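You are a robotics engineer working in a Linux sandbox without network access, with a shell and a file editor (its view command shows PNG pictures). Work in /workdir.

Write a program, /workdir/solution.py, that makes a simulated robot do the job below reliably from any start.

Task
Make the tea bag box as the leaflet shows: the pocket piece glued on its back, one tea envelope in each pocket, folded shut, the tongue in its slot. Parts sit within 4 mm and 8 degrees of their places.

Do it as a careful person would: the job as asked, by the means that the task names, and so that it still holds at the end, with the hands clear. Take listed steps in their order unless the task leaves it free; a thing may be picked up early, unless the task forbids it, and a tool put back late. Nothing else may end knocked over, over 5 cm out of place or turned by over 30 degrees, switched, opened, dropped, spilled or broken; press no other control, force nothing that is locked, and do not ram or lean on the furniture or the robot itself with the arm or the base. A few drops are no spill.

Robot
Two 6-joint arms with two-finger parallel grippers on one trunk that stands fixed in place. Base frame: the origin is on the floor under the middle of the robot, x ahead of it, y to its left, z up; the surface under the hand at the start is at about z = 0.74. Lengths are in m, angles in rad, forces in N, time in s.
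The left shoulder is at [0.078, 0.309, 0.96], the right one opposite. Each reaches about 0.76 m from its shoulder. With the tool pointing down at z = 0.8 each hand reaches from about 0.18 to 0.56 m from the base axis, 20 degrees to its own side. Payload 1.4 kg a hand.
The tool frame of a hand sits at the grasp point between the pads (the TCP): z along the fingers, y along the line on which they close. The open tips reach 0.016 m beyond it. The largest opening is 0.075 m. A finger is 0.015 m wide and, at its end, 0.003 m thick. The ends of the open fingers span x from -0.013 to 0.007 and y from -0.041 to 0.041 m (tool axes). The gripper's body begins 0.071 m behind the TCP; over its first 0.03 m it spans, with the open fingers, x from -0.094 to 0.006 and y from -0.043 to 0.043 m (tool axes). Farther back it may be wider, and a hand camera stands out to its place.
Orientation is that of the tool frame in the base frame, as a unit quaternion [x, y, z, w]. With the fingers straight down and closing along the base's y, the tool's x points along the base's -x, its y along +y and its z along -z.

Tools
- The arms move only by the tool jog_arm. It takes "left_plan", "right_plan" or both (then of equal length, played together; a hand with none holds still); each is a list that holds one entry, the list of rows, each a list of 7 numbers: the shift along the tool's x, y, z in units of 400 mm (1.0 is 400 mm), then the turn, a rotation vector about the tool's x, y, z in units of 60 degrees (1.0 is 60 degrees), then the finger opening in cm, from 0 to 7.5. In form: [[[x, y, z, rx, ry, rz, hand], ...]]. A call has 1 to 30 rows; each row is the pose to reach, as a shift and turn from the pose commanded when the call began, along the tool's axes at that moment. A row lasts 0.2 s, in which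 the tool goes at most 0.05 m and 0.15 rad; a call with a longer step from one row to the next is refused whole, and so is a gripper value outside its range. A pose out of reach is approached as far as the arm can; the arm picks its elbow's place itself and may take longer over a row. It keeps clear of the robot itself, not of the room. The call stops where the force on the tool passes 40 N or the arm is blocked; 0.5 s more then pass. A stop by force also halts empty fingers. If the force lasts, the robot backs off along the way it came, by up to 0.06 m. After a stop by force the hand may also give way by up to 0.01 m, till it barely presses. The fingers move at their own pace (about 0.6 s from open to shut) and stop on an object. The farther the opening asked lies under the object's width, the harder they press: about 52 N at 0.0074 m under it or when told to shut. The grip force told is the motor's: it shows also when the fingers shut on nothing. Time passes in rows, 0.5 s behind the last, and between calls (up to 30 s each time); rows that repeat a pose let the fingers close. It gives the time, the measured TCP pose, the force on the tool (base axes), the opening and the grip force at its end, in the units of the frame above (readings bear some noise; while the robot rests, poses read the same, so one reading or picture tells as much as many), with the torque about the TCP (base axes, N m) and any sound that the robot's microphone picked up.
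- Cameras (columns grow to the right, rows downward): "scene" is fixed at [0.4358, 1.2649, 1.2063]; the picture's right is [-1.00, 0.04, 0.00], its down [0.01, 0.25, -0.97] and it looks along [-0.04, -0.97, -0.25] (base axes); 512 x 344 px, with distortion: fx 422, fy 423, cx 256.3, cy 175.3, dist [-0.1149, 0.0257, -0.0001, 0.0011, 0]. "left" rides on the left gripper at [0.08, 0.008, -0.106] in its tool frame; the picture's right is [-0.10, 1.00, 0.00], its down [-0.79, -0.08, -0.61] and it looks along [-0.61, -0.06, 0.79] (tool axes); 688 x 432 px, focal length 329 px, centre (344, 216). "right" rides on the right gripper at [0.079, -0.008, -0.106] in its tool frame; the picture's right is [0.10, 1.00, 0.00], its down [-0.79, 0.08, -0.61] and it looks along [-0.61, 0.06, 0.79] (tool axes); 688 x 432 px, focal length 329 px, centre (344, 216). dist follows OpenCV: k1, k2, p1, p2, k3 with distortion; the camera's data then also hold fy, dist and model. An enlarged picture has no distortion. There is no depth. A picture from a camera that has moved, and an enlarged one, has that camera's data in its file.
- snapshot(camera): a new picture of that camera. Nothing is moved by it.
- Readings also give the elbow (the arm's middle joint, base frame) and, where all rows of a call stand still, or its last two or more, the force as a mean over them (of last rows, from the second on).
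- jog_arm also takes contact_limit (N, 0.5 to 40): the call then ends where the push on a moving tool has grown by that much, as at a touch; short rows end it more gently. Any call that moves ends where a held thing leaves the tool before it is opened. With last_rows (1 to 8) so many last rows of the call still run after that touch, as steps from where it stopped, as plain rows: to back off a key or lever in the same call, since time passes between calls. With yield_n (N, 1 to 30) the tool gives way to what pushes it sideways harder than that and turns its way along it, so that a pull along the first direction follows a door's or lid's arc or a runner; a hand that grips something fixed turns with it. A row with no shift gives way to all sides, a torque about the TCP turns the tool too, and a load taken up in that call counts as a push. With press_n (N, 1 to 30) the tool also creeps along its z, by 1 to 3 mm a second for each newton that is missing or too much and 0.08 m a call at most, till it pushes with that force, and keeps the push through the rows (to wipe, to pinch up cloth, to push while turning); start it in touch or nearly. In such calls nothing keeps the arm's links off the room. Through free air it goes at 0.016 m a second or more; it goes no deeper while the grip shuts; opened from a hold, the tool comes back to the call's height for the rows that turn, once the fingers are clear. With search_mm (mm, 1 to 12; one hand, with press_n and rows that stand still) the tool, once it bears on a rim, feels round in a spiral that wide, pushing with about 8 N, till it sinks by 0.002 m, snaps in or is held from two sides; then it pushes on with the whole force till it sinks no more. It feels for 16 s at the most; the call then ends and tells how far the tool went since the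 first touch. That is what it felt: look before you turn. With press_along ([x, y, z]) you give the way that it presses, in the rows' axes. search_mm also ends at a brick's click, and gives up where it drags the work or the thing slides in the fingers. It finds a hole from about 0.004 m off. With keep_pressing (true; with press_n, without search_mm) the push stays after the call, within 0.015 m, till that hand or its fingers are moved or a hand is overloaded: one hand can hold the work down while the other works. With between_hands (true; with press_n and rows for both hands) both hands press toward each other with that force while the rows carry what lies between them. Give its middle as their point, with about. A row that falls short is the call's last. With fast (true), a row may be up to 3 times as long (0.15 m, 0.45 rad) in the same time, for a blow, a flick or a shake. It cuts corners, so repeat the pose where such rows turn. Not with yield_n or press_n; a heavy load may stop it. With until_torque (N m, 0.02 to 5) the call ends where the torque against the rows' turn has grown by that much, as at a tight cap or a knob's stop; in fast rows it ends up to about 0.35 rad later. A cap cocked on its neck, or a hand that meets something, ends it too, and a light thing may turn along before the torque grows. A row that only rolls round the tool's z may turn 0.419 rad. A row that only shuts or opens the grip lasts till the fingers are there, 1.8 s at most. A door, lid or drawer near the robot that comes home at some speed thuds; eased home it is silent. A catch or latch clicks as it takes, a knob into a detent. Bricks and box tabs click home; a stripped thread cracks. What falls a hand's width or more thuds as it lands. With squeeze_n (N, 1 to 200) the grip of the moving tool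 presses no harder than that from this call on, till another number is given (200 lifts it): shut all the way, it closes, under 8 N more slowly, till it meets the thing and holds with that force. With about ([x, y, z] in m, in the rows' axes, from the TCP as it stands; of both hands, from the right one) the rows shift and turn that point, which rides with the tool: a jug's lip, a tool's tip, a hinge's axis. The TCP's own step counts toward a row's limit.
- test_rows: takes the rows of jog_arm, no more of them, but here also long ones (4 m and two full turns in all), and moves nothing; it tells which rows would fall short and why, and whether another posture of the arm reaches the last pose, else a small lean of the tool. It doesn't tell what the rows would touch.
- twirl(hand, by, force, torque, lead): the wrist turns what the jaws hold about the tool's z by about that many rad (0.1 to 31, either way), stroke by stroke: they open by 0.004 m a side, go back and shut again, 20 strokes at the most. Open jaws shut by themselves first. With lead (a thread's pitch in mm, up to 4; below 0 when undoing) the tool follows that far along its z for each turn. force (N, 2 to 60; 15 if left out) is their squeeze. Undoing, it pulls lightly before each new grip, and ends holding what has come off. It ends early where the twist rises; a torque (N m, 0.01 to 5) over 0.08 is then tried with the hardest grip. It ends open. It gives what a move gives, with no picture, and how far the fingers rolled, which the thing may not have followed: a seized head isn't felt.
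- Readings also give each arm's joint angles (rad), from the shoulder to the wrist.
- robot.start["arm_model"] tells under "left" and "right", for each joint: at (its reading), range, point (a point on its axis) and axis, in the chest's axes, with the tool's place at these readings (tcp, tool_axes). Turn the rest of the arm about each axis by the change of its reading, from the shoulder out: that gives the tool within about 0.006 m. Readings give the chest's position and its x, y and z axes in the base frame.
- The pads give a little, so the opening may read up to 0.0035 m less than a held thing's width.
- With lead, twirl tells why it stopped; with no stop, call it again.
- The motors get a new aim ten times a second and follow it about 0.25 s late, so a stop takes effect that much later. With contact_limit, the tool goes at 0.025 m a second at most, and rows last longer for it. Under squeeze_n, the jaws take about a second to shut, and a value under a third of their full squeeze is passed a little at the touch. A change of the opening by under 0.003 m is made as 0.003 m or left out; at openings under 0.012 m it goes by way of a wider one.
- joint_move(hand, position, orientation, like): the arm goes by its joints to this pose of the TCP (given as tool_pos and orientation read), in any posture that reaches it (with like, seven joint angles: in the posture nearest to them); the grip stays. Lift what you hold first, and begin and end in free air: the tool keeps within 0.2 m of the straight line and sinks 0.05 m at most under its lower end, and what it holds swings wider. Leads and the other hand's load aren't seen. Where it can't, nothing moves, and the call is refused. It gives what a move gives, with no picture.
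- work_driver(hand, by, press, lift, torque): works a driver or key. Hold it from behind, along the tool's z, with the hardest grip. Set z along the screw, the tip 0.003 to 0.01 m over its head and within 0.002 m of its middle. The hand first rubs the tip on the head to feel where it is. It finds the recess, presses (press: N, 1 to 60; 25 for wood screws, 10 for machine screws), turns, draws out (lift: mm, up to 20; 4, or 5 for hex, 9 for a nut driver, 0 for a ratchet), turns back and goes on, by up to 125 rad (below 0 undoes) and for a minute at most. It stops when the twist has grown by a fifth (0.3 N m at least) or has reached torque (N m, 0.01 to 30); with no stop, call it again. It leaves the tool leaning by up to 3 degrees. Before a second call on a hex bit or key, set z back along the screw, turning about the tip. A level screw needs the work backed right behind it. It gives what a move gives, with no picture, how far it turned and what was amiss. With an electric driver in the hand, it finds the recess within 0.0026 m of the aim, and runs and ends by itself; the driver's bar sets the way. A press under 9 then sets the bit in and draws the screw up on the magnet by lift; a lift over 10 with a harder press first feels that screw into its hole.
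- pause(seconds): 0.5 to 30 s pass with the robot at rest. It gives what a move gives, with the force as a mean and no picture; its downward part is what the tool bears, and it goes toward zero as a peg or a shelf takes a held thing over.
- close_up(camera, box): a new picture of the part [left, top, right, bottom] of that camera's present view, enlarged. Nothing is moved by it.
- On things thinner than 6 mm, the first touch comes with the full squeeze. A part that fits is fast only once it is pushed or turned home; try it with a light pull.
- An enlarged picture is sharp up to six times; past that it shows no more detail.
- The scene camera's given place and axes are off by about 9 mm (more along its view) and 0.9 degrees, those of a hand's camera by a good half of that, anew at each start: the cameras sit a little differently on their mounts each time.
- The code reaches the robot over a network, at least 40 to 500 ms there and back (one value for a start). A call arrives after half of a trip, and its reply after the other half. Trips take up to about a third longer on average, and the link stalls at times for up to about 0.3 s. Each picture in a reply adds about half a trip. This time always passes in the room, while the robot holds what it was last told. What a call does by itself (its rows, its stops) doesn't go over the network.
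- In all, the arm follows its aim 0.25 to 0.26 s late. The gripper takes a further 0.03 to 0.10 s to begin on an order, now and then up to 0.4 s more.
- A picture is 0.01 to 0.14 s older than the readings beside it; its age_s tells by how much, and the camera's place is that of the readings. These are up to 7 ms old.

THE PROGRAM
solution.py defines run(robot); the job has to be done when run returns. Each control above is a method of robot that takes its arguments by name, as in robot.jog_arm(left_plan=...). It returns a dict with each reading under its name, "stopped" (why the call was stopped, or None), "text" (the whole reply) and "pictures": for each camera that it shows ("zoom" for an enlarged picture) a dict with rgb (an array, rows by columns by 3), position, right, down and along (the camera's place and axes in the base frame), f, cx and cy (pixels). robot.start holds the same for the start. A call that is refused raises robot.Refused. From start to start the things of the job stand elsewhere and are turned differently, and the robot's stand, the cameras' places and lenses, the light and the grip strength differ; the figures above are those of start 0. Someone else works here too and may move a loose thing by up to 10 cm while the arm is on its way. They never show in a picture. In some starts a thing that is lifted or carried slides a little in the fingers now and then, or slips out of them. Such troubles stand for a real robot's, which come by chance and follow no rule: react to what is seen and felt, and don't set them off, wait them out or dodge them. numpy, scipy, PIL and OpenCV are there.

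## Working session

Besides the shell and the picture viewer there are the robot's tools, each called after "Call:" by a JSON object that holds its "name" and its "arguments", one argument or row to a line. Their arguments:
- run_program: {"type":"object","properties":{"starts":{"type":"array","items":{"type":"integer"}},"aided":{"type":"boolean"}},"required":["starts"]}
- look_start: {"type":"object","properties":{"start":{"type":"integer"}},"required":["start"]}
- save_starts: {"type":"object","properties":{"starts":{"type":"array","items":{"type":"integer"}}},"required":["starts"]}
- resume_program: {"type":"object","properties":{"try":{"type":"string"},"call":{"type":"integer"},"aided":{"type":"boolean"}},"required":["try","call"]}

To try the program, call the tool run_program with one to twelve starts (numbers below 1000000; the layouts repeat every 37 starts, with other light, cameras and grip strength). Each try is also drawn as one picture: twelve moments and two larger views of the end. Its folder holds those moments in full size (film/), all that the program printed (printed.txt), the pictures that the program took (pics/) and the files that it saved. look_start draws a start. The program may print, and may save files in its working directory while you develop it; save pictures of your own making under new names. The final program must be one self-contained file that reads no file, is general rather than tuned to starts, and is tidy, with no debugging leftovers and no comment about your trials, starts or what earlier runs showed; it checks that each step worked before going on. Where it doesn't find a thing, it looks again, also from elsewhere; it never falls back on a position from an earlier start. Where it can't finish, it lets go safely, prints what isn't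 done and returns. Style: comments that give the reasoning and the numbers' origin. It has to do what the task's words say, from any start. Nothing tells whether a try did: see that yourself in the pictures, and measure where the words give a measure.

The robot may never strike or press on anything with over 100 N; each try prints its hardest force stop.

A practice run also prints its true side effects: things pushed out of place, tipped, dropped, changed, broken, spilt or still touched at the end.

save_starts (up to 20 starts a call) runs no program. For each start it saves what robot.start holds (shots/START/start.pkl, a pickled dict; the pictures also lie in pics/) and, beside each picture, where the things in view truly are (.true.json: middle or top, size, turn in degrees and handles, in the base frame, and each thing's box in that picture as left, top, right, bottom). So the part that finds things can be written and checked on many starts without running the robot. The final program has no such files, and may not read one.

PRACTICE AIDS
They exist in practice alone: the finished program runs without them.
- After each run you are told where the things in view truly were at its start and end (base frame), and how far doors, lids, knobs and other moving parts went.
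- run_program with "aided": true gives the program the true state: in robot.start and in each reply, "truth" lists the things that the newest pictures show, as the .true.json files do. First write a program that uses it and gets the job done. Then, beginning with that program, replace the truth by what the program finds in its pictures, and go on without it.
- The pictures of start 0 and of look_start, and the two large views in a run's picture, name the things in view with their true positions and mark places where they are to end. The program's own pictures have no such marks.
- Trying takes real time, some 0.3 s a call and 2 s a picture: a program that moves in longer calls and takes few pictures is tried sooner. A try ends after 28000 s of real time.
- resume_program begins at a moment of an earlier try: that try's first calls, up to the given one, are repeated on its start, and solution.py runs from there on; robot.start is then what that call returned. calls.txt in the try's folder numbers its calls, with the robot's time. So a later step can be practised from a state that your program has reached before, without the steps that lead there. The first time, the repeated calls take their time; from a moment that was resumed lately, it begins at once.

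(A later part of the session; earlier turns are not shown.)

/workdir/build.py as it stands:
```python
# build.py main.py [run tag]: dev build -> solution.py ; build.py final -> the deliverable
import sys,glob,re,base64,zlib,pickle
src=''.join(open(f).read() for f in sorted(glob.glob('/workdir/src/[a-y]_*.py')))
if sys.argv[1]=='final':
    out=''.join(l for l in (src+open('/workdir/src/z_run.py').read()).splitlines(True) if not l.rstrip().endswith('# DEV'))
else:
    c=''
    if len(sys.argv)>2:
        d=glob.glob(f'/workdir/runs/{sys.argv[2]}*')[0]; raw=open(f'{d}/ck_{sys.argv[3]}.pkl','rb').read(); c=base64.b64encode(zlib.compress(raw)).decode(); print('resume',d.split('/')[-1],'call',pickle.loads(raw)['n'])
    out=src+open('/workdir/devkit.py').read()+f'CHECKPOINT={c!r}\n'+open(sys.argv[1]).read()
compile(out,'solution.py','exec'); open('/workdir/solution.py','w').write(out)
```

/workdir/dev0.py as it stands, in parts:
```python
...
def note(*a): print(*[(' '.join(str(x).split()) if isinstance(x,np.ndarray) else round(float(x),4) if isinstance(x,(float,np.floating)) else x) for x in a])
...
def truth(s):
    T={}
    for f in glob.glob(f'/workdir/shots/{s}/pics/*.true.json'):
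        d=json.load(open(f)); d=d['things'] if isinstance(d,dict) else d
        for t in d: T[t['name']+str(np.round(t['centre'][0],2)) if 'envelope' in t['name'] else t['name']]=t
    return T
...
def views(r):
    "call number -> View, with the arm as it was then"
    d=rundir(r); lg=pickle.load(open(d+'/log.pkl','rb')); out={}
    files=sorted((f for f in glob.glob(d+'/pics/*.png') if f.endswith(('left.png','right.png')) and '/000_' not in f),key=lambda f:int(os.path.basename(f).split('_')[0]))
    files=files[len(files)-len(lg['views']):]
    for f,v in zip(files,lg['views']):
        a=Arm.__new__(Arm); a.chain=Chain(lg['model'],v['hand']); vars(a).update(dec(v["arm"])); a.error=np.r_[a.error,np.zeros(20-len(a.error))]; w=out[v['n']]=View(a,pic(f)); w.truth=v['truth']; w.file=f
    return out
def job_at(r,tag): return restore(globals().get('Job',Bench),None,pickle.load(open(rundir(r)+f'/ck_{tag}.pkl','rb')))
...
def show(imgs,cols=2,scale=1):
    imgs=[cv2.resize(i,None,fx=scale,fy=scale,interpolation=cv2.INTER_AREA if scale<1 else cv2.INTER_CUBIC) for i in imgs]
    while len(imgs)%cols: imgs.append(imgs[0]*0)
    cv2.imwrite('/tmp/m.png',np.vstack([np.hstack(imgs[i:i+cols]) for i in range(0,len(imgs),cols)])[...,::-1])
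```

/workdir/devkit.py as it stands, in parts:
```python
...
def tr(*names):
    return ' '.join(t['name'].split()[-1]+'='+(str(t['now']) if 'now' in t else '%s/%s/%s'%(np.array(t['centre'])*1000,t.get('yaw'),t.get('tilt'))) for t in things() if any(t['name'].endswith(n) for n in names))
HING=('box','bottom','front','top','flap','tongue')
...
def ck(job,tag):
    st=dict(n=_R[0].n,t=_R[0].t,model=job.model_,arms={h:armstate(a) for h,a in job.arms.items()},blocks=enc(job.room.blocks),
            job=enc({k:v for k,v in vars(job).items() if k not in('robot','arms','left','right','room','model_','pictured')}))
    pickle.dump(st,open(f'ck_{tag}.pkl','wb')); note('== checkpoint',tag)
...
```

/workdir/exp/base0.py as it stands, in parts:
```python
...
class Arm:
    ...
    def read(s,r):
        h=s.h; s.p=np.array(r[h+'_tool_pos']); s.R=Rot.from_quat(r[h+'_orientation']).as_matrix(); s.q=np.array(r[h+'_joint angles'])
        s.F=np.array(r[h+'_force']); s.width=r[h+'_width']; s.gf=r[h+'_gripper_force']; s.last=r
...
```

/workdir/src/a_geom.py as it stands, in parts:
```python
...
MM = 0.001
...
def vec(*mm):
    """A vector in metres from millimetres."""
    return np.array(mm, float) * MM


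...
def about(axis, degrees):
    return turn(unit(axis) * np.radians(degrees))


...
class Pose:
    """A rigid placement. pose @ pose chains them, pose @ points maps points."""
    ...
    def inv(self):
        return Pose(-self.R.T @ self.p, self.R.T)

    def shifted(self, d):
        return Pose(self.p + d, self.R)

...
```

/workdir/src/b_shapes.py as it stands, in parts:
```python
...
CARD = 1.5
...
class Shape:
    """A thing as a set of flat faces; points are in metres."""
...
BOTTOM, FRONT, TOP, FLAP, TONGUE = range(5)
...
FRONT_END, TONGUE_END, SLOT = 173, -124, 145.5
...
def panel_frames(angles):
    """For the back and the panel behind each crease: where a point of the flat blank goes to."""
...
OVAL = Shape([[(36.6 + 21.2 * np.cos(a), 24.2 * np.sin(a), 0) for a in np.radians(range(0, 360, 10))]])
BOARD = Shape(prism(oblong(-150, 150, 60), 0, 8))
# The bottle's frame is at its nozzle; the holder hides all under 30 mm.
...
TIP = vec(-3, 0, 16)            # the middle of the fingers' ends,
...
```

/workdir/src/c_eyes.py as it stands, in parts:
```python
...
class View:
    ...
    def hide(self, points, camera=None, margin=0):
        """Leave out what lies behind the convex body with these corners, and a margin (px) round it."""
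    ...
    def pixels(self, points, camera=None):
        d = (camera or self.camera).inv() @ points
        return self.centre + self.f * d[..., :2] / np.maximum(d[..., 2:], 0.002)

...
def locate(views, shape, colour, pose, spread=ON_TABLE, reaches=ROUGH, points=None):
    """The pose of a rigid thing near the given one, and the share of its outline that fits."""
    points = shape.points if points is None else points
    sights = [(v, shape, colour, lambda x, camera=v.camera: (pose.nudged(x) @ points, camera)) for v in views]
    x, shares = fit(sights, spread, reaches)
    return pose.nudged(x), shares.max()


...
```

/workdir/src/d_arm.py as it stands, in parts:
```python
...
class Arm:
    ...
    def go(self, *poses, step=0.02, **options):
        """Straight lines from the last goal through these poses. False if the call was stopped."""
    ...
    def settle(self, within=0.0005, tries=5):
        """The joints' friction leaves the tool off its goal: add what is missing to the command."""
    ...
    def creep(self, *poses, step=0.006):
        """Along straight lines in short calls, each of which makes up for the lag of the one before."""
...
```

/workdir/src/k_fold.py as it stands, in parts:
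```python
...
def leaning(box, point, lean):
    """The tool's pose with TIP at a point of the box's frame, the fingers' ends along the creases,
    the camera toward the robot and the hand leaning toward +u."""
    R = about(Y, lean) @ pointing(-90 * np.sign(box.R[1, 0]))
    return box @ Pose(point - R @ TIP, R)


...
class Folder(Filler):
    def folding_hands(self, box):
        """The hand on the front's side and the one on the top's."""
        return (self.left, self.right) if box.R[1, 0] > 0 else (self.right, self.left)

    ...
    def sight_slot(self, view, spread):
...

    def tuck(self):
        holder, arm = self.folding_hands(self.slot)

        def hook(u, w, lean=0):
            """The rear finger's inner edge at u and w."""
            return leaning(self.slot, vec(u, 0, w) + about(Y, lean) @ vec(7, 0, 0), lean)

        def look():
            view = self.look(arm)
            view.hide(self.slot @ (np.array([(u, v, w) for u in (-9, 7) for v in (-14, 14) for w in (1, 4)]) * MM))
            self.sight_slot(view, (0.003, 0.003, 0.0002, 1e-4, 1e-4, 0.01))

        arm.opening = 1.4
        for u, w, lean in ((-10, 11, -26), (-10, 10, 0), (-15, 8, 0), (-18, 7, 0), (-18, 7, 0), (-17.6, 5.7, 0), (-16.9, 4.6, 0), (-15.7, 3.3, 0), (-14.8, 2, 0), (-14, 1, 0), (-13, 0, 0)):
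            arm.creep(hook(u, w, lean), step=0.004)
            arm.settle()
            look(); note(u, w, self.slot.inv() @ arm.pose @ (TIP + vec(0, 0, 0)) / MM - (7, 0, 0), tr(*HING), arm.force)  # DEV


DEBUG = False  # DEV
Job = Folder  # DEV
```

```bash
cd /workdir && cat > t21.py <<'E'
exec(open('dev0.py').read())
V=views('037')
job=job_at('037','t2'); 
def ang(v):
    T=v.truth['things'] if isinstance(v.truth,dict) else v.truth
    d={t['name'].split()[-1]:t['now'] for t in T if 'now' in t}; return np.array([d[k] for k in HING[1:]])
ims=[]
for k in (985,1001,1008,1017,1022,1030):
    v=V[k]; A=ang(v); job.slot=job_at('037','t1').slot
    job.sight_slot(v,(0.003, 0.003, 0.0002, 1e-4, 1e-4, 0.01))
    s=panel_frames(A)[FRONT+1]@vec(SLOT,0,-CARD)
    box=job.slot@Pose(-s)
    U,W=np.meshgrid(-np.arange(80,131,.1),np.arange(-43,0,.1))
    P=box@panel_frames(A)[FLAP+1]@(np.stack([U,W,U*0-CARD],-1)*MM); px=v.pixels(P).astype(np.float32)
    im=cv2.remap(v.rgb,px[...,0],px[...,1],cv2.INTER_CUBIC)
    for u in (86,96,106,116): cv2.line(im,(int((u-80)/.1),0),(int((u-80)/.1),22),(255,255,0),1)
    tip=v.pixels(box@panel_frames(A)[TONGUE+1]@(np.array([(-124,y,-CARD) for y in (-10.5,0,10.5)])*MM))
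    for t in tip:
        i=np.unravel_index(np.argmin(np.linalg.norm(px-t,axis=2)),U.shape); cv2.circle(im,(int(i[1]),int(i[0])),2,(0,255,255),-1)
    ims.append(im); print(k,A,s/MM)
show(ims,3,1)
E
python3 t21.py
```

```text
  slot [0.07 0.8 ] [0.3 0.81 0.02] 0.1915
985 [88.7 90.5 92.1 63.4 59.7] [-14.62   0.    38.85]
  slot [0.16 0.73] [ 0.78 1.98 -0.06] 0.064
1001 [88.7 90.6 92.2 64.8 59.6] [-14.62   0.    38.74]
  slot [0.21 0.72] [-1.57 1.32 -0.06] -0.1066
1008 [88.7 90.5 90.9 68.1 66.9] [-14.62   0.    38.85]
  slot [0.52 0.77] [-1.49 0.58 -0.03] -0.1483
1017 [88.6 90.6 81.  79.8 54.6] [-14.56   0.    38.85]
  slot [0.48 0.78] [-1.39 0.63 -0.03] -0.0989
1022 [88.6 90.6 80.5 82.8 54.6] [-14.56   0.    38.85]
  slot [0.4 0.71] [-0.33 1.01 0.02] -0.0067
1030 [88.6 90.6 80.4 90.4 41.8] [-14.56   0.    38.85]
```

View /tmp/m.png

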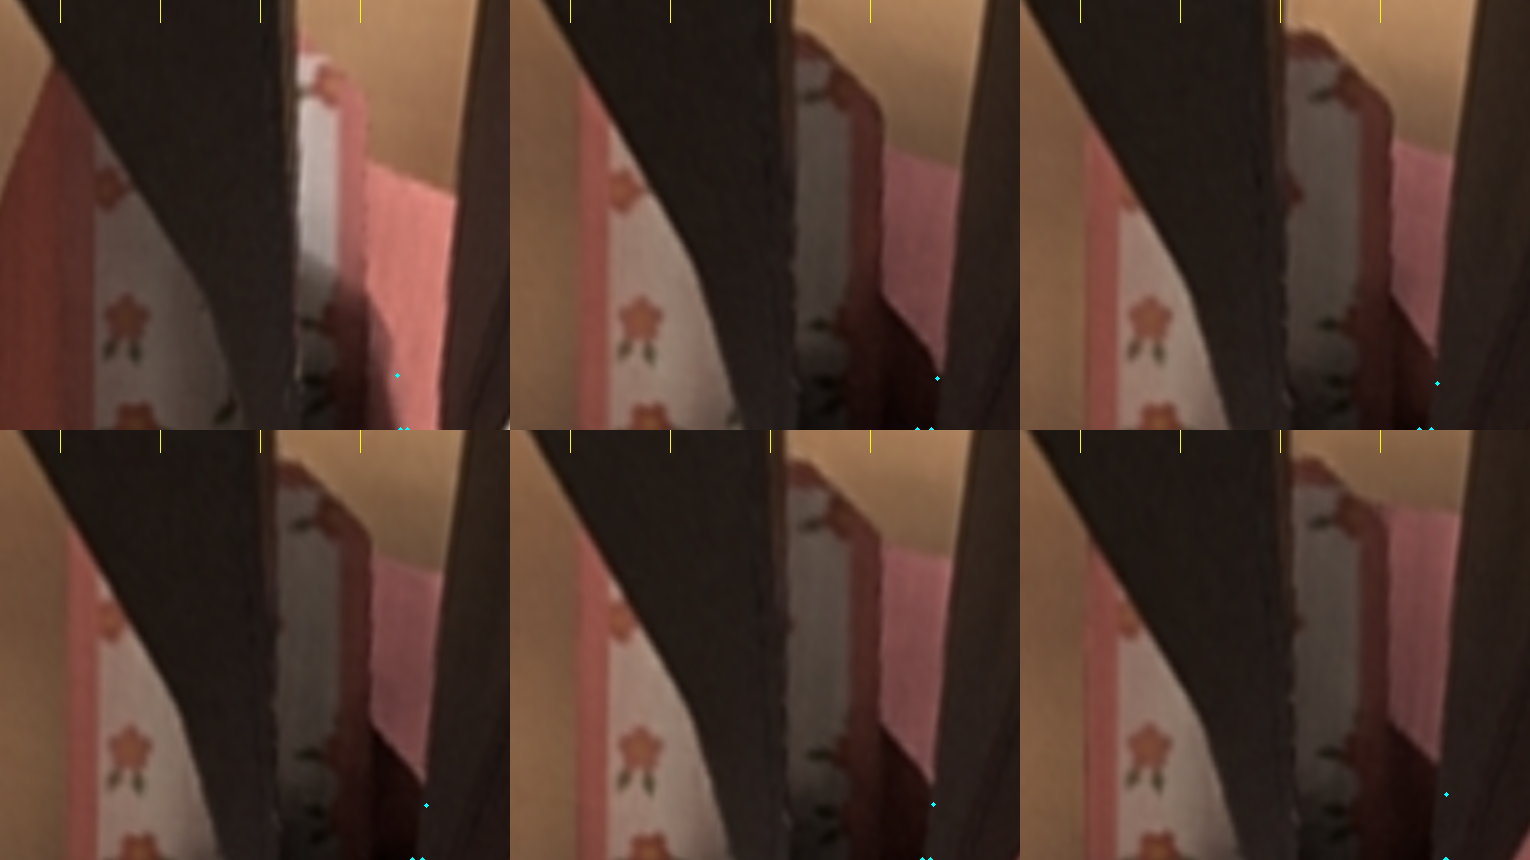

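```bash
cd /workdir && python3 - <<'E'
s=open('src/b_shapes.py').read()
s=s.replace('''BOARD = Shape(''','''# The flap's white print, from the middle of the tongue's crease.
PRINT = Shape([[(-27, -37, 0), (-7, -37, 0), (-3, -33, 0), (-3, 33, 0), (-7, 37, 0), (-27, 37, 0)]])
BOARD = Shape(''')
open('src/b_shapes.py','w').write(s)
s=open('src/k_fold.py').read()
a=s.index("    def tuck"); 
s=s[:a]+'''    def tuck(self):
        holder, arm = self.folding_hands(self.slot)

        def hook(u, w, lean=-3):
            """The rear finger's inner edge at u and w."""
            return leaning(self.slot, vec(u, 0, w) + about(Y, lean) @ vec(7, 0, 0), lean)

        def look(w):
            """Where the tongue's crease is, and how far that is ahead of the rear finger."""
            view = self.look(arm)
            bare = copy.copy(view)
            bare.hidden = view.hidden.copy()
            bare.hide(self.slot @ (np.array([(u, v, w) for u in (-9, 7) for v in (-14, 14) for w in (1, 4)]) * MM))
            self.sight_slot(bare, (0.003, 0.003, 0.0002, 1e-4, 1e-4, 0.01))
            u = (self.slot.inv() @ arm.pose @ TIP)[0] / MM - 7
            slope = about(Y, -2.9 * (w - 1))
            pose, share = locate([view], PRINT, "white", self.slot @ Pose(vec(u, 0, w) + slope @ vec(11, 0, 0), slope),
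                                 (0.004, 0.004, 0.0005, 0.01, 0.01, 0.02))
            crease = (self.slot.inv() @ pose.p)[0] / MM
            note("  crease", share, crease, crease - u, (self.slot.inv() @ arm.pose @ TIP) / MM, tr(*HING), arm.force)  # DEV
            return crease, crease - u

        arm.opening = 1.4
        arm.creep(hook(-11, 11, -26), hook(-11, 8.5, -12), hook(-17, 7.5), step=0.004)
        crease, reach = look(7.5)
        for u, w, tries in ((-7, 7, 5), (-6.2, 5.5, 3), (-5, 4.3, 1), (-3.3, 3, 1), (-1.5, 2, 1), (0, 1, 1), (0.5, 0, 1)):
            for _ in range(tries):
                arm.creep(hook(u - reach, w), step=0.004)
                arm.settle()
                note("aim", u, w)  # DEV
                crease, seen = look(w)
                reach = seen if w > 5 else reach
                if abs(crease - u) < 0.6:
                    break


DEBUG = False  # DEV
Job = Folder  # DEV
'''
open('src/k_fold.py','w').write(s)
E
cat > m2.py <<'E'
def main(job):
    job.tuck(); ck(job,'t2')
    a,b=job.folding_hands(job.where['box'])
    b.go(b.goal.shifted(Z*.03),step=.006); job.look(a); note(tr(*HING))
    a.go(a.goal.shifted(Z*.03),step=.006); job.look(a); note(tr(*HING))
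E
python3 build.py m2.py 037 t1
```

```text
resume 037_start0 call 976
```

Call:
{"name": "resume_program", "arguments": {
  "try": "037_start0",
  "call": 976,
  "aided": true
}}

```text
start 0: the program ran to its end; ended at 1252 s after 77 calls; force stops 0; side effects: cozy front is still touched; picture: runs/038_start0/film.png
truly, at the start (base frame, m): tea bag box middle [0.435, 0.03, 0.741], turned 63.0 degrees; pleated pocket piece middle [0.379, 0.334, 0.792], turned -93.0 degrees; tea envelope middle [0.486, -0.25, 0.782], turned -110.0 degrees; tea envelope middle [0.318, -0.187, 0.782], turned -110.0 degrees; tea envelope middle [0.402, -0.218, 0.782], turned -110.0 degrees; sachet board middle [0.402, -0.218, 0.753], turned -110.0 degrees; tea bag box bottom middle [0.493, 0.001, 0.741], turned to 0.0 degrees (shut 90.0, open 0.0); tea bag box top middle [0.376, 0.06, 0.741], turned to 0.0 degrees (shut 90.0, open 0.0); craft glue middle [0.521, 0.326, 0.814], turned -93.0 degrees; glue board middle [0.436, 0.331, 0.765], turned -93.0 degrees; tea bag box front middle [0.549, -0.028, 0.741], turned to 0.0 degrees (shut 90.0, open 0.0); tea bag box flap middle [0.345, 0.075, 0.741], turned to 0.0 degrees (shut 90.0, open 0.0); tea bag box tongue middle [0.327, 0.084, 0.741], turned to 0.0 degrees (shut 90.0, open 0.0); tea towel middle [0.576, 0.567, 0.761], its own corners [[0.457, 0.638, 0.747], [0.457, 0.482, 0.759], [0.693, 0.496, 0.747], [0.693, 0.637, 0.747]], 32% lying open; linen tray middle [0.575, 0.565, 0.76], turned -90.0 degrees; leaflet middle [0.764, -0.067, 0.873], turned -110.0 degrees
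truly, at the end (base frame, m): tea bag box middle [0.345, 0.054, 0.741], turned -169.0 degrees; pleated pocket piece middle [0.344, 0.055, 0.761], turned -169.0 degrees; tea envelope middle [0.342, 0.064, 0.764], turned -169.0 degrees; tea bag box front middle [0.343, 0.06, 0.79], turned to 80.2 degrees (shut 90.0, open 0.0); tea bag box tongue middle [0.355, -0.004, 0.803], turned to 59.8 degrees (shut 90.0, open 0.0); tea bag box bottom middle [0.336, 0.101, 0.76], turned to 85.4 degrees (shut 90.0, open 0.0); tea bag box flap middle [0.357, -0.012, 0.787], turned to 52.1 degrees (shut 90.0, open 0.0); tea bag box top middle [0.355, -0.003, 0.757], turned to 52.4 degrees (shut 90.0, open 0.0); glue board middle [0.412, 0.328, 0.765], turned -94.0 degrees; sachet board middle [0.402, -0.218, 0.753], turned -110.0 degrees; craft glue middle [0.496, 0.323, 0.814], turned -89.0 degrees; leaflet middle [0.764, -0.067, 0.873], turned -110.0 degrees
truly, parts that move: tea bag box bottom turns from 90 (shut) to 0 (open) degrees: 0 at the start, 0 to 88.8 on the way, 85.4 at the end; tea bag box top turns from 90 (shut) to 0 (open) degrees: 0 at the start, 0 to 94 on the way, 52.4 at the end; tea bag box front turns from 90 (shut) to 0 (open) degrees: 0 at the start, 0 to 91.9 on the way, 80.2 at the end; tea bag box flap turns from 90 (shut) to 0 (open) degrees: 0 at the start, 0 to 89.8 on the way, 52.1 at the end; tea bag box tongue turns from 90 (shut) to 0 (open) degrees: 0 at the start, 0 to 60.5 on the way, 59.8 at the end
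```

```bash
cd /workdir && ./o | grep -v ' slot '
```

```text
/workdir/runs/038_start0
#991 t1195   crease 0.8218 -7.0753 10.5539 [-10.63 -1.03 6.95] box=[347.  54. 741.]/-168.0/0 tongue=59.7 flap=81.3 front=90.5 bottom=88.7 top=83.2 [1. 0.2 0.5]
#997 t1201 aim -7 7
#999 t1202   crease 0.82 -6.6406 10.7182 [-10.36 0.02 7.33] box=[347.  54. 741.]/-168.0/0 tongue=59.1 flap=79.5 front=90.5 bottom=88.7 top=83.9 [1.6 2.1 0.5]
#1005 t1208 aim -6.2 5.5
#1007 t1209   crease 0.8454 -4.93 11.279 [-9.21 0.34 5.64] box=[347.  54. 741.]/-168.0/0 tongue=59.1 flap=84.7 front=90.6 bottom=88.7 top=85.2 [ 2.8 0.9 -0.2]
#1009 t1211 aim -6.2 5.5
#1011 t1212   crease 0.8229 -5.6026 11.234 [-9.84 0.36 6. ] box=[347.  54. 741.]/-168.0/0 tongue=59.1 flap=84.3 front=90.6 bottom=88.6 top=84.4 [-0.9 0.4 0.5]
#1013 t1214 aim -5 4.3
#1015 t1216   crease 0.8105 -4.235 11.244 [-8.48 -0.3 5.25] box=[347.  54. 741.]/-168.0/0 tongue=59.1 flap=83.3 front=90.6 bottom=88.6 top=85.7 [-2.4 -2.7 1.5]
#1018 t1219 aim -3.3 3
#1020 t1220   crease 0.8316 -3.9858 11.7789 [-8.76 -0.53 3.57] box=[347.  54. 741.]/-168.0/0 flap=88.0 tongue=58.2 front=90.7 bottom=88.6 top=85.5 [2. 1.4 4.8]
#1026 t1226 aim -1.5 2
#1028 t1227   crease 0.8454 -3.5472 11.3767 [-7.92 -0.51 2.61] box=[346.  54. 741.]/-168.0/0 tongue=52.1 flap=88.1 front=91.1 bottom=88.2 top=86.0 [-0.7 -3.3 6.1]
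#1034 t1233 aim 0 1
#1036 t1234   crease 0.8144 -2.7754 11.1612 [-6.94 -0.12 1.8 ] box=[346.  54. 741.]/-169.0/0 flap=89.0 tongue=48.5 front=91.7 bottom=87.7 top=87.1 [ 1.1 -3.1 11. ]
#1040 t1238    !! ['heard: click']
#1042 t1240 aim 0.5 0
#1044 t1241   crease 0.8333 -2.1499 11.3552 [-6.51 -0.52 0.96] box=[344.  54. 741.]/-169.0/0 flap=89.5 tongue=47.3 front=91.9 bottom=87.6 top=87.9 [ 2.8 -4.8 15.2]
#1044 t1241 == checkpoint t2
#1049 t1247 box=[344.  54. 741.]/-169.0/0 front=91.6 bottom=87.6 tongue=59.8 flap=52.1 top=52.4
#1053 t1252 box=[345.  54. 741.]/-169.0/0 front=80.2 tongue=59.8 bottom=85.5 flap=52.1 top=52.4
#1053 t1252 end cpu 1.6664
```

```bash
cd /workdir && ls && wc -l src/*.py
```

```text
build.py
dev0.py
devkit.py
dry.py
exp
kin.py
m1.py
m2.py
mont.py
o
pics
runs
shots
solution.py
src
start0
t1.py
t10.py
t11.py
t12.py
t13.py
t14.py
t15.py
t16.py
t17.py
t2.py
t20.py
t21.py
t3.py
t4.py
t5.py
t6.py
t7.py
t8.py
t9.py
vis0.py
  137 src/a_geom.py
  121 src/b_shapes.py
  272 src/c_eyes.py
  195 src/d_arm.py
   98 src/e_room.py
  293 src/f_survey.py
  171 src/g_handle.py
  145 src/h_glue.py
   78 src/i_box.py
   74 src/j_fill.py
  192 src/k_fold.py
 1776 total
```

```bash
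cd /workdir && cat src/k_fold.py && cat m2.py && cat build.py && cat devkit.py
```

```text
# ------------------------------------------------------------------------------------------------
# Steps 6 to 9: folding. The box lies across the robot, and each hand works on the wing on its own
# side with the tips of its shut fingers, leaning outward so that the two hands keep apart.
# ------------------------------------------------------------------------------------------------
STRIP = -38         # u of the bare strip of the piece's plate, where a fingertip holds the box down


def leaning(box, point, lean):
    """The tool's pose with TIP at a point of the box's frame, the fingers' ends along the creases,
    the camera toward the robot and the hand leaning toward +u."""
    R = about(Y, lean) @ pointing(-90 * np.sign(box.R[1, 0]))
    return box @ Pose(point - R @ TIP, R)


def resting(box, u, w, lean):
    """The same with the lower edge of the fingers' ends at u and w."""
    return leaning(box, vec(u, 0, w) - about(Y, lean) @ vec(3 * np.sign(lean), 0, 0), lean)


def pushing(box, angles, crease, distance, lean, gap=0.0):
    """The same with the fingers' ends (6 mm thick together) on the outside of the front or the flap,
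    at a distance from its crease. While the panel is less steep than the fingers' flank (which
    tapers by 14 degrees), its far edge lies on the flank instead."""
    (u, way), end = CREASES[crease], FRONT_END if crease == FRONT else CREASES[TONGUE][0]
    R = about(Y, -way * max(angles[crease - 1] + angles[crease], 104 - abs(lean)))
    offset = vec(u + way * distance - end, 0, -gap - 3 * abs(R[:, 2] @ about(Y, lean)[:, 0]))
    return leaning(box, panel_frames(angles)[crease + 1] @ vec(end, 0, -CARD) + R @ offset, lean)


def between(*stations, step=10):
    """Angles on the way through these, at most step degrees apart."""
    way = [np.array(stations[0], float)]
    for station in stations[1:]:
        way += list(np.linspace(way[-1], station, int(np.abs(way[-1] - station).max() / step) + 2)[1:])
    return way


class Folder(Filler):
    def folding_hands(self, box):
        """The hand on the front's side and the one on the top's."""
        return (self.left, self.right) if box.R[1, 0] > 0 else (self.right, self.left)

    def fold_ease(self, box):
        front, top = self.folding_hands(box)
        poses = {front: [leaning(box, vec(u, 0, w), 45) for u, w in ((150, 25), (100, 95), (20, 105), (-10, 60), (15, 38))],
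                 top: [leaning(box, vec(u, 0, w), lean) for u, w, lean in
                       ((-135, 25, -50), (-116, 8, 35), (-110, 3, -45), (STRIP, 0, -35), (-50, 80, -45), (-20, 40, -30))]}
        return min(self.room.ease(arm, poses[arm], ("box", "table"), 0.0) for arm in poses)

    def seat_envelopes(self):
        """Tipped steeply over its bottom crease, the box lets the envelopes slide home."""
        places = [p for p in self.free_places() if abs(p.R[1, 0]) > 0.7]
        places = sorted(places, key=lambda p: np.linalg.norm(p.minus(self.where["box"]) * (1, 1, 1, 0, 0, 0.1)))
        places = [p for p in places if self.fold_ease(p) > 0.8]
        note("  fold places", len(places))  # DEV
        pose = self.take_box_to([[p, tipped(p, BOTTOM, 30), tipped(p, BOTTOM, 57)] for p in places])[0]
        arm = self.arms[self.held["box"][0]]
        self.tip_box(pose, BOTTOM, 57)
        self.set_down(pose)

    def bend_tongue(self):
        """The tongue is taken between the fingertips and turned over about its crease."""
        box = self.where["box"]
        arm = self.folding_hands(box)[1]
        self.park(self.room.other(arm))

        def fork(lean, gap, w=None):
            crease = panel_frames(self.angles)[FLAP + 1] @ vec(CREASES[TONGUE][0], 0, -CARD / 2)
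            return leaning(self.where["box"], crease * (1, 1, 1 if w is None else 0) + vec(0, 0, w or 0), lean) @ back(gap * MM)

        arm.opening = 1.6
        self.room.travel(arm, fork(-50, 40))
        self.measure_creases(self.look(arm))
        arm.creep(fork(-50, 14), step=0.015)
        arm.settle()
        self.measure_creases(self.look(arm), 2)
        arm.creep(fork(-50, 1.5), step=0.005)
        arm.fingers(0.3, squeeze_n=200)
        note("  forked", arm.width, arm.force); self.look(arm); note(tr(*HING))  # DEV
        for lean in (-30, -10, 10, 25, 35):
            arm.creep(fork(lean, 1.5), step=0.02)
            self.look(arm); note(lean, tr(*HING), arm.force)  # DEV
        arm.creep(fork(0, 1.5), step=0.02)
        arm.fingers(1.6)
        arm.go(fork(0, 40), step=0.008)
        self.look(arm); note(tr(*HING))  # DEV

    def hold_down(self, arm, u, w, lean, force):
        """Set the shut fingertips on a level part of the box and press."""
        pose = resting(self.where["box"], u, w, lean)
        arm.creep(pose.shifted(Z * 0.004), step=0.012)
        arm.settle()
        if arm.press(-Z, force, 0.012) is None:
            raise Trouble("the fingertips have not met the box")
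        note("  holding", arm.hand, (arm.pose.p - pose.p) @ self.where["box"].R / MM, arm.force)  # DEV
        return (arm.pose.p - pose.p)[2]

    def sweep(self, arm, crease, distance, *stations):
        """Push a wing through these stations (the angles of its two creases, and the hand's lean)."""
        for *pair, lean in between(*stations):
            angles = self.angles.copy()
            angles[crease - 1:crease + 1] = pair
            arm.creep(pushing(self.where["box"], angles, crease, distance, lean), step=0.012)
            if DEBUG: self.look(arm); note(pair, tr(*HING), arm.force)  # DEV

    def shut_front(self):
        box = self.where["box"]
        (arm, holder), (bottom, front) = self.folding_hands(box), self.angles[:2]
        arm.creep(pushing(box, self.angles, FRONT, 70, 45, 12), pushing(box, self.angles, FRONT, 22, 45, 12), step=0.02)
        self.sweep(arm, FRONT, 20, (bottom, front, 45), (88, 58, 45), (90, 78, 48))
        self.hold_down(arm, 28, 38, 48, 4)
        self.angles[:2] = 89, 90
        holder.go(holder.goal @ back(0.07), step=0.01)
        self.measure_creases(self.look(holder), 2)

    def sight_slot(self, view, spread):
        slot = self.slot
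        sights = [(view, shape, colour, lambda x, shape=shape, camera=view.camera: (slot.nudged(x) @ shape.points, camera))
                  for shape, colour in ((SLIT, "dark"), (OVAL, "white"))]
        x, shares = fit(sights, spread, ROUGH)
        note("  slot", shares, x[:3] @ slot.R / MM, np.degrees(x[5]))  # DEV
        if shares.max() < 0.5:
            raise Trouble("the slot is not to be made out")
        self.slot = slot.nudged(x)

    def feel_front(self):
        box = self.where["box"]
        arm = self.folding_hands(box)[1]
        self.slot = Pose(box @ vec(-15, 0, 38.5), about(Z, box.yaw))
        arm.creep(resting(self.slot, -12, 12, 0), step=0.03)
        self.sight_slot(self.look(arm), (0.01, 0.01, 0.002, 1e-4, 1e-4, 0.03))
        arm.creep(resting(self.slot, -12, 3, 0))
        arm.settle()
        if arm.press(-Z, 2, 0.012) is None:
            raise Trouble("the fingertips have not met the box")
        note("  front at", self.slot.inv() @ arm.pose @ TIP / MM, arm.force)  # DEV
        self.slot = self.slot.shifted(Z * (arm.pose @ TIP - self.slot.p)[2])
        arm.go(resting(self.slot, -12, 15, 0))

    def fold_top(self):
        box = self.where["box"]
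        holder, arm = self.folding_hands(box)
        arm.go(leaning(box, vec(-140, 0, 40), -45), step=0.015)
        self.measure_creases(self.look(arm), 2)
        box, (top, flap) = self.where["box"], self.angles[TOP:TONGUE]
        start = pushing(box, self.angles, FLAP, 21.5, -45)
        start = start.shifted(Z * max(0, TABLE + 0.003 - (start @ TIP)[2]))
        arm.creep(start.shifted(box.R @ vec(-15, 0, 0)), step=0.012)
        arm.settle()
        arm.creep(start)
        self.sweep(arm, FLAP, 21.5, (top + 5, flap + 1, -45), (30, 5, -45), (90, 6, -45), (93, 15, -45), (92, 60, -26))

    def tuck(self):
        holder, arm = self.folding_hands(self.slot)

        def hook(u, w, lean=-3):
            """The rear finger's inner edge at u and w."""
            return leaning(self.slot, vec(u, 0, w) + about(Y, lean) @ vec(7, 0, 0), lean)

        def look(w):
            """Where the tongue's crease is, and how far that is ahead of the rear finger."""
            view = self.look(arm)
            bare = copy.copy(view)
            bare.hidden = view.hidden.copy()
            bare.hide(self.slot @ (np.array([(u, v, w) for u in (-9, 7) for v in (-14, 14) for w in (1, 4)]) * MM))
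            self.sight_slot(bare, (0.003, 0.003, 0.0002, 1e-4, 1e-4, 0.01))
            u = (self.slot.inv() @ arm.pose @ TIP)[0] / MM - 7
            slope = about(Y, -2.9 * (w - 1))
            pose, share = locate([view], PRINT, "white", self.slot @ Pose(vec(u, 0, w) + slope @ vec(11, 0, 0), slope),
                                 (0.004, 0.004, 0.0005, 0.01, 0.01, 0.02))
            crease = (self.slot.inv() @ pose.p)[0] / MM
            note("  crease", share, crease, crease - u, (self.slot.inv() @ arm.pose @ TIP) / MM, tr(*HING), arm.force)  # DEV
            return crease, crease - u

        arm.opening = 1.4
        arm.creep(hook(-11, 11, -26), hook(-11, 8.5, -12), hook(-17, 7.5), step=0.004)
        crease, reach = look(7.5)
        for u, w, tries in ((-7, 7, 5), (-6.2, 5.5, 3), (-5, 4.3, 1), (-3.3, 3, 1), (-1.5, 2, 1), (0, 1, 1), (0.5, 0, 1)):
            for _ in range(tries):
                arm.creep(hook(u - reach, w), step=0.004)
                arm.settle()
                note("aim", u, w)  # DEV
                crease, seen = look(w)
                reach = seen if w > 5 else reach
                if abs(crease - u) < 0.6:
                    break


DEBUG = False  # DEV
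Job = Folder  # DEV
def main(job):
    job.tuck(); ck(job,'t2')
    a,b=job.folding_hands(job.where['box'])
    b.go(b.goal.shifted(Z*.03),step=.006); job.look(a); note(tr(*HING))
    a.go(a.goal.shifted(Z*.03),step=.006); job.look(a); note(tr(*HING))
# build.py main.py [run tag]: dev build -> solution.py ; build.py final -> the deliverable
import sys,glob,re,base64,zlib,pickle
src=''.join(open(f).read() for f in sorted(glob.glob('/workdir/src/[a-y]_*.py')))
if sys.argv[1]=='final':
    out=''.join(l for l in (src+open('/workdir/src/z_run.py').read()).splitlines(True) if not l.rstrip().endswith('# DEV'))
else:
    c=''
    if len(sys.argv)>2:
        d=glob.glob(f'/workdir/runs/{sys.argv[2]}*')[0]; raw=open(f'{d}/ck_{sys.argv[3]}.pkl','rb').read(); c=base64.b64encode(zlib.compress(raw)).decode(); print('resume',d.split('/')[-1],'call',pickle.loads(raw)['n'])
    out=src+open('/workdir/devkit.py').read()+f'CHECKPOINT={c!r}\n'+open(sys.argv[1]).read()
compile(out,'solution.py','exec'); open('/workdir/solution.py','w').write(out)

# ---------------- DEV HARNESS ----------------
import pickle,base64,zlib,traceback,sys
np.set_printoptions(precision=2,suppress=True,linewidth=200)
_out=open('out.txt','w'); _R=[None]
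def note(*a):
    r=_R[0]; print('#%d t%.0f'%(r.n,r.t),*[(' '.join(str(x).split()) if isinstance(x,np.ndarray) else round(float(x),4) if isinstance(x,(float,np.floating)) else x) for x in a],file=_out,flush=True)
class Log:
    def __init__(s,robot,n=0):
        s.r=robot; s.start=robot.start; s.Refused=robot.Refused; s.log=[]; s.n=n; s.t=robot.start.get('time',0); s.truth=robot.start.get('truth'); s.pics=0
    def __getattr__(s,name):
        def f(**kw):
            s.n+=1; r=getattr(s.r,name)(**kw); s.t=r.get('time',s.t)
            if r.get('truth'): s.truth=r['truth']
            ex=[l for l in r['text'].split('\n') if not l.startswith(('time','left','right','chest','taken','stops so far')) and 'times; it has' not in l]
            if ex: note('   !!',ex)
            s.log.append((s.n,name,kw,{k:v for k,v in r.items() if k not in('pictures','text')})); return r
        return f
def things():
    T=_R[0].truth or []; return T['things'] if isinstance(T,dict) else T
def tr(*names):
    return ' '.join(t['name'].split()[-1]+'='+(str(t['now']) if 'now' in t else '%s/%s/%s'%(np.array(t['centre'])*1000,t.get('yaw'),t.get('tilt'))) for t in things() if any(t['name'].endswith(n) for n in names))
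HING=('box','bottom','front','top','flap','tongue')
def enc(o):
    if isinstance(o,Pose): return ('POSE',o.p,o.R)
    if isinstance(o,dict): return {k:enc(v) for k,v in o.items()}
    if isinstance(o,(list,tuple)): return type(o)(enc(v) for v in o)
    return o
def dec(o):
    if isinstance(o,tuple) and len(o)==3 and isinstance(o[0],str) and o[0]=='POSE': return Pose(o[1],o[2])
    if isinstance(o,dict): return {k:dec(v) for k,v in o.items()}
    if isinstance(o,(list,tuple)): return type(o)(dec(v) for v in o)
    return o
def armstate(a): return enc({k:v for k,v in vars(a).items() if k not in('robot','chain')})
def ck(job,tag):
    st=dict(n=_R[0].n,t=_R[0].t,model=job.model_,arms={h:armstate(a) for h,a in job.arms.items()},blocks=enc(job.room.blocks),
            job=enc({k:v for k,v in vars(job).items() if k not in('robot','arms','left','right','room','model_','pictured')}))
    pickle.dump(st,open(f'ck_{tag}.pkl','wb')); note('== checkpoint',tag)
def restore(cls,robot,st):
    job=cls.__new__(cls); job.robot=robot; job.arms={}; job.model_=st['model']
    for h in('left','right'):
        a=job.arms[h]=Arm.__new__(Arm); a.robot=robot; a.chain=Chain(st['model'],h); vars(a).update(dec(st['arms'][h]))
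    job.left,job.right=job.arms['left'],job.arms['right']; job.room=Room(job.arms); job.room.blocks=dec(st['blocks']); vars(job).update(dec(st['job'])); job.pictured={}; return job
_views=[]
_vinit=View.__init__
def _vi(s,arm,picture):
    _vinit(s,arm,picture); _views.append(dict(n=_R[0].n,hand=arm.hand,arm=armstate(arm),pos=list(picture['position']),truth=_R[0].truth))
if 'OFFLINE' not in globals(): View.__init__=_vi
def scene(tag,p,w=70):
    robot=_R[0]; c=JOB[0].model_['scene']; d=np.array(p)-c['position']; z=d@c['along']; W,H=c['size']
    u=c['cx']+c['f']*(d@c['right'])/z; v=c['cy']+c['f']*(d@c['down'])/z; hh=w*H/W
    u=np.clip(u,w,W-w); v=np.clip(v,hh,H-hh)
    robot.close_up(camera='scene',box=[int(u-w),int(v-hh),int(u+w),int(v+hh)]); note(tag,tr(*HING))
JOB=[None]
def run(robot):
    cls=globals().get('Job',Bench)
    if CHECKPOINT:
        st=pickle.loads(zlib.decompress(base64.b64decode(CHECKPOINT))); robot=_R[0]=Log(robot,st['n']); robot.t=st['t']; job=restore(cls,robot,st)
    else:
        robot=_R[0]=Log(robot); job=cls(robot); c=robot.start['pictures']['scene']
        job.model_={k:robot.start[k] for k in('arm_model','chest position','chest axes')}
        job.model_['scene']={**{k:v for k,v in c.items() if k!='rgb'},'size':c['rgb'].shape[1::-1]}
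    JOB[0]=job
    try: main(job)
    except Exception: note('CRASH',traceback.format_exc())
    finally: note('end cpu',time.process_time()); pickle.dump({'model':job.model_,'log':robot.log,'views':_views},open('log.pkl','wb'))
```

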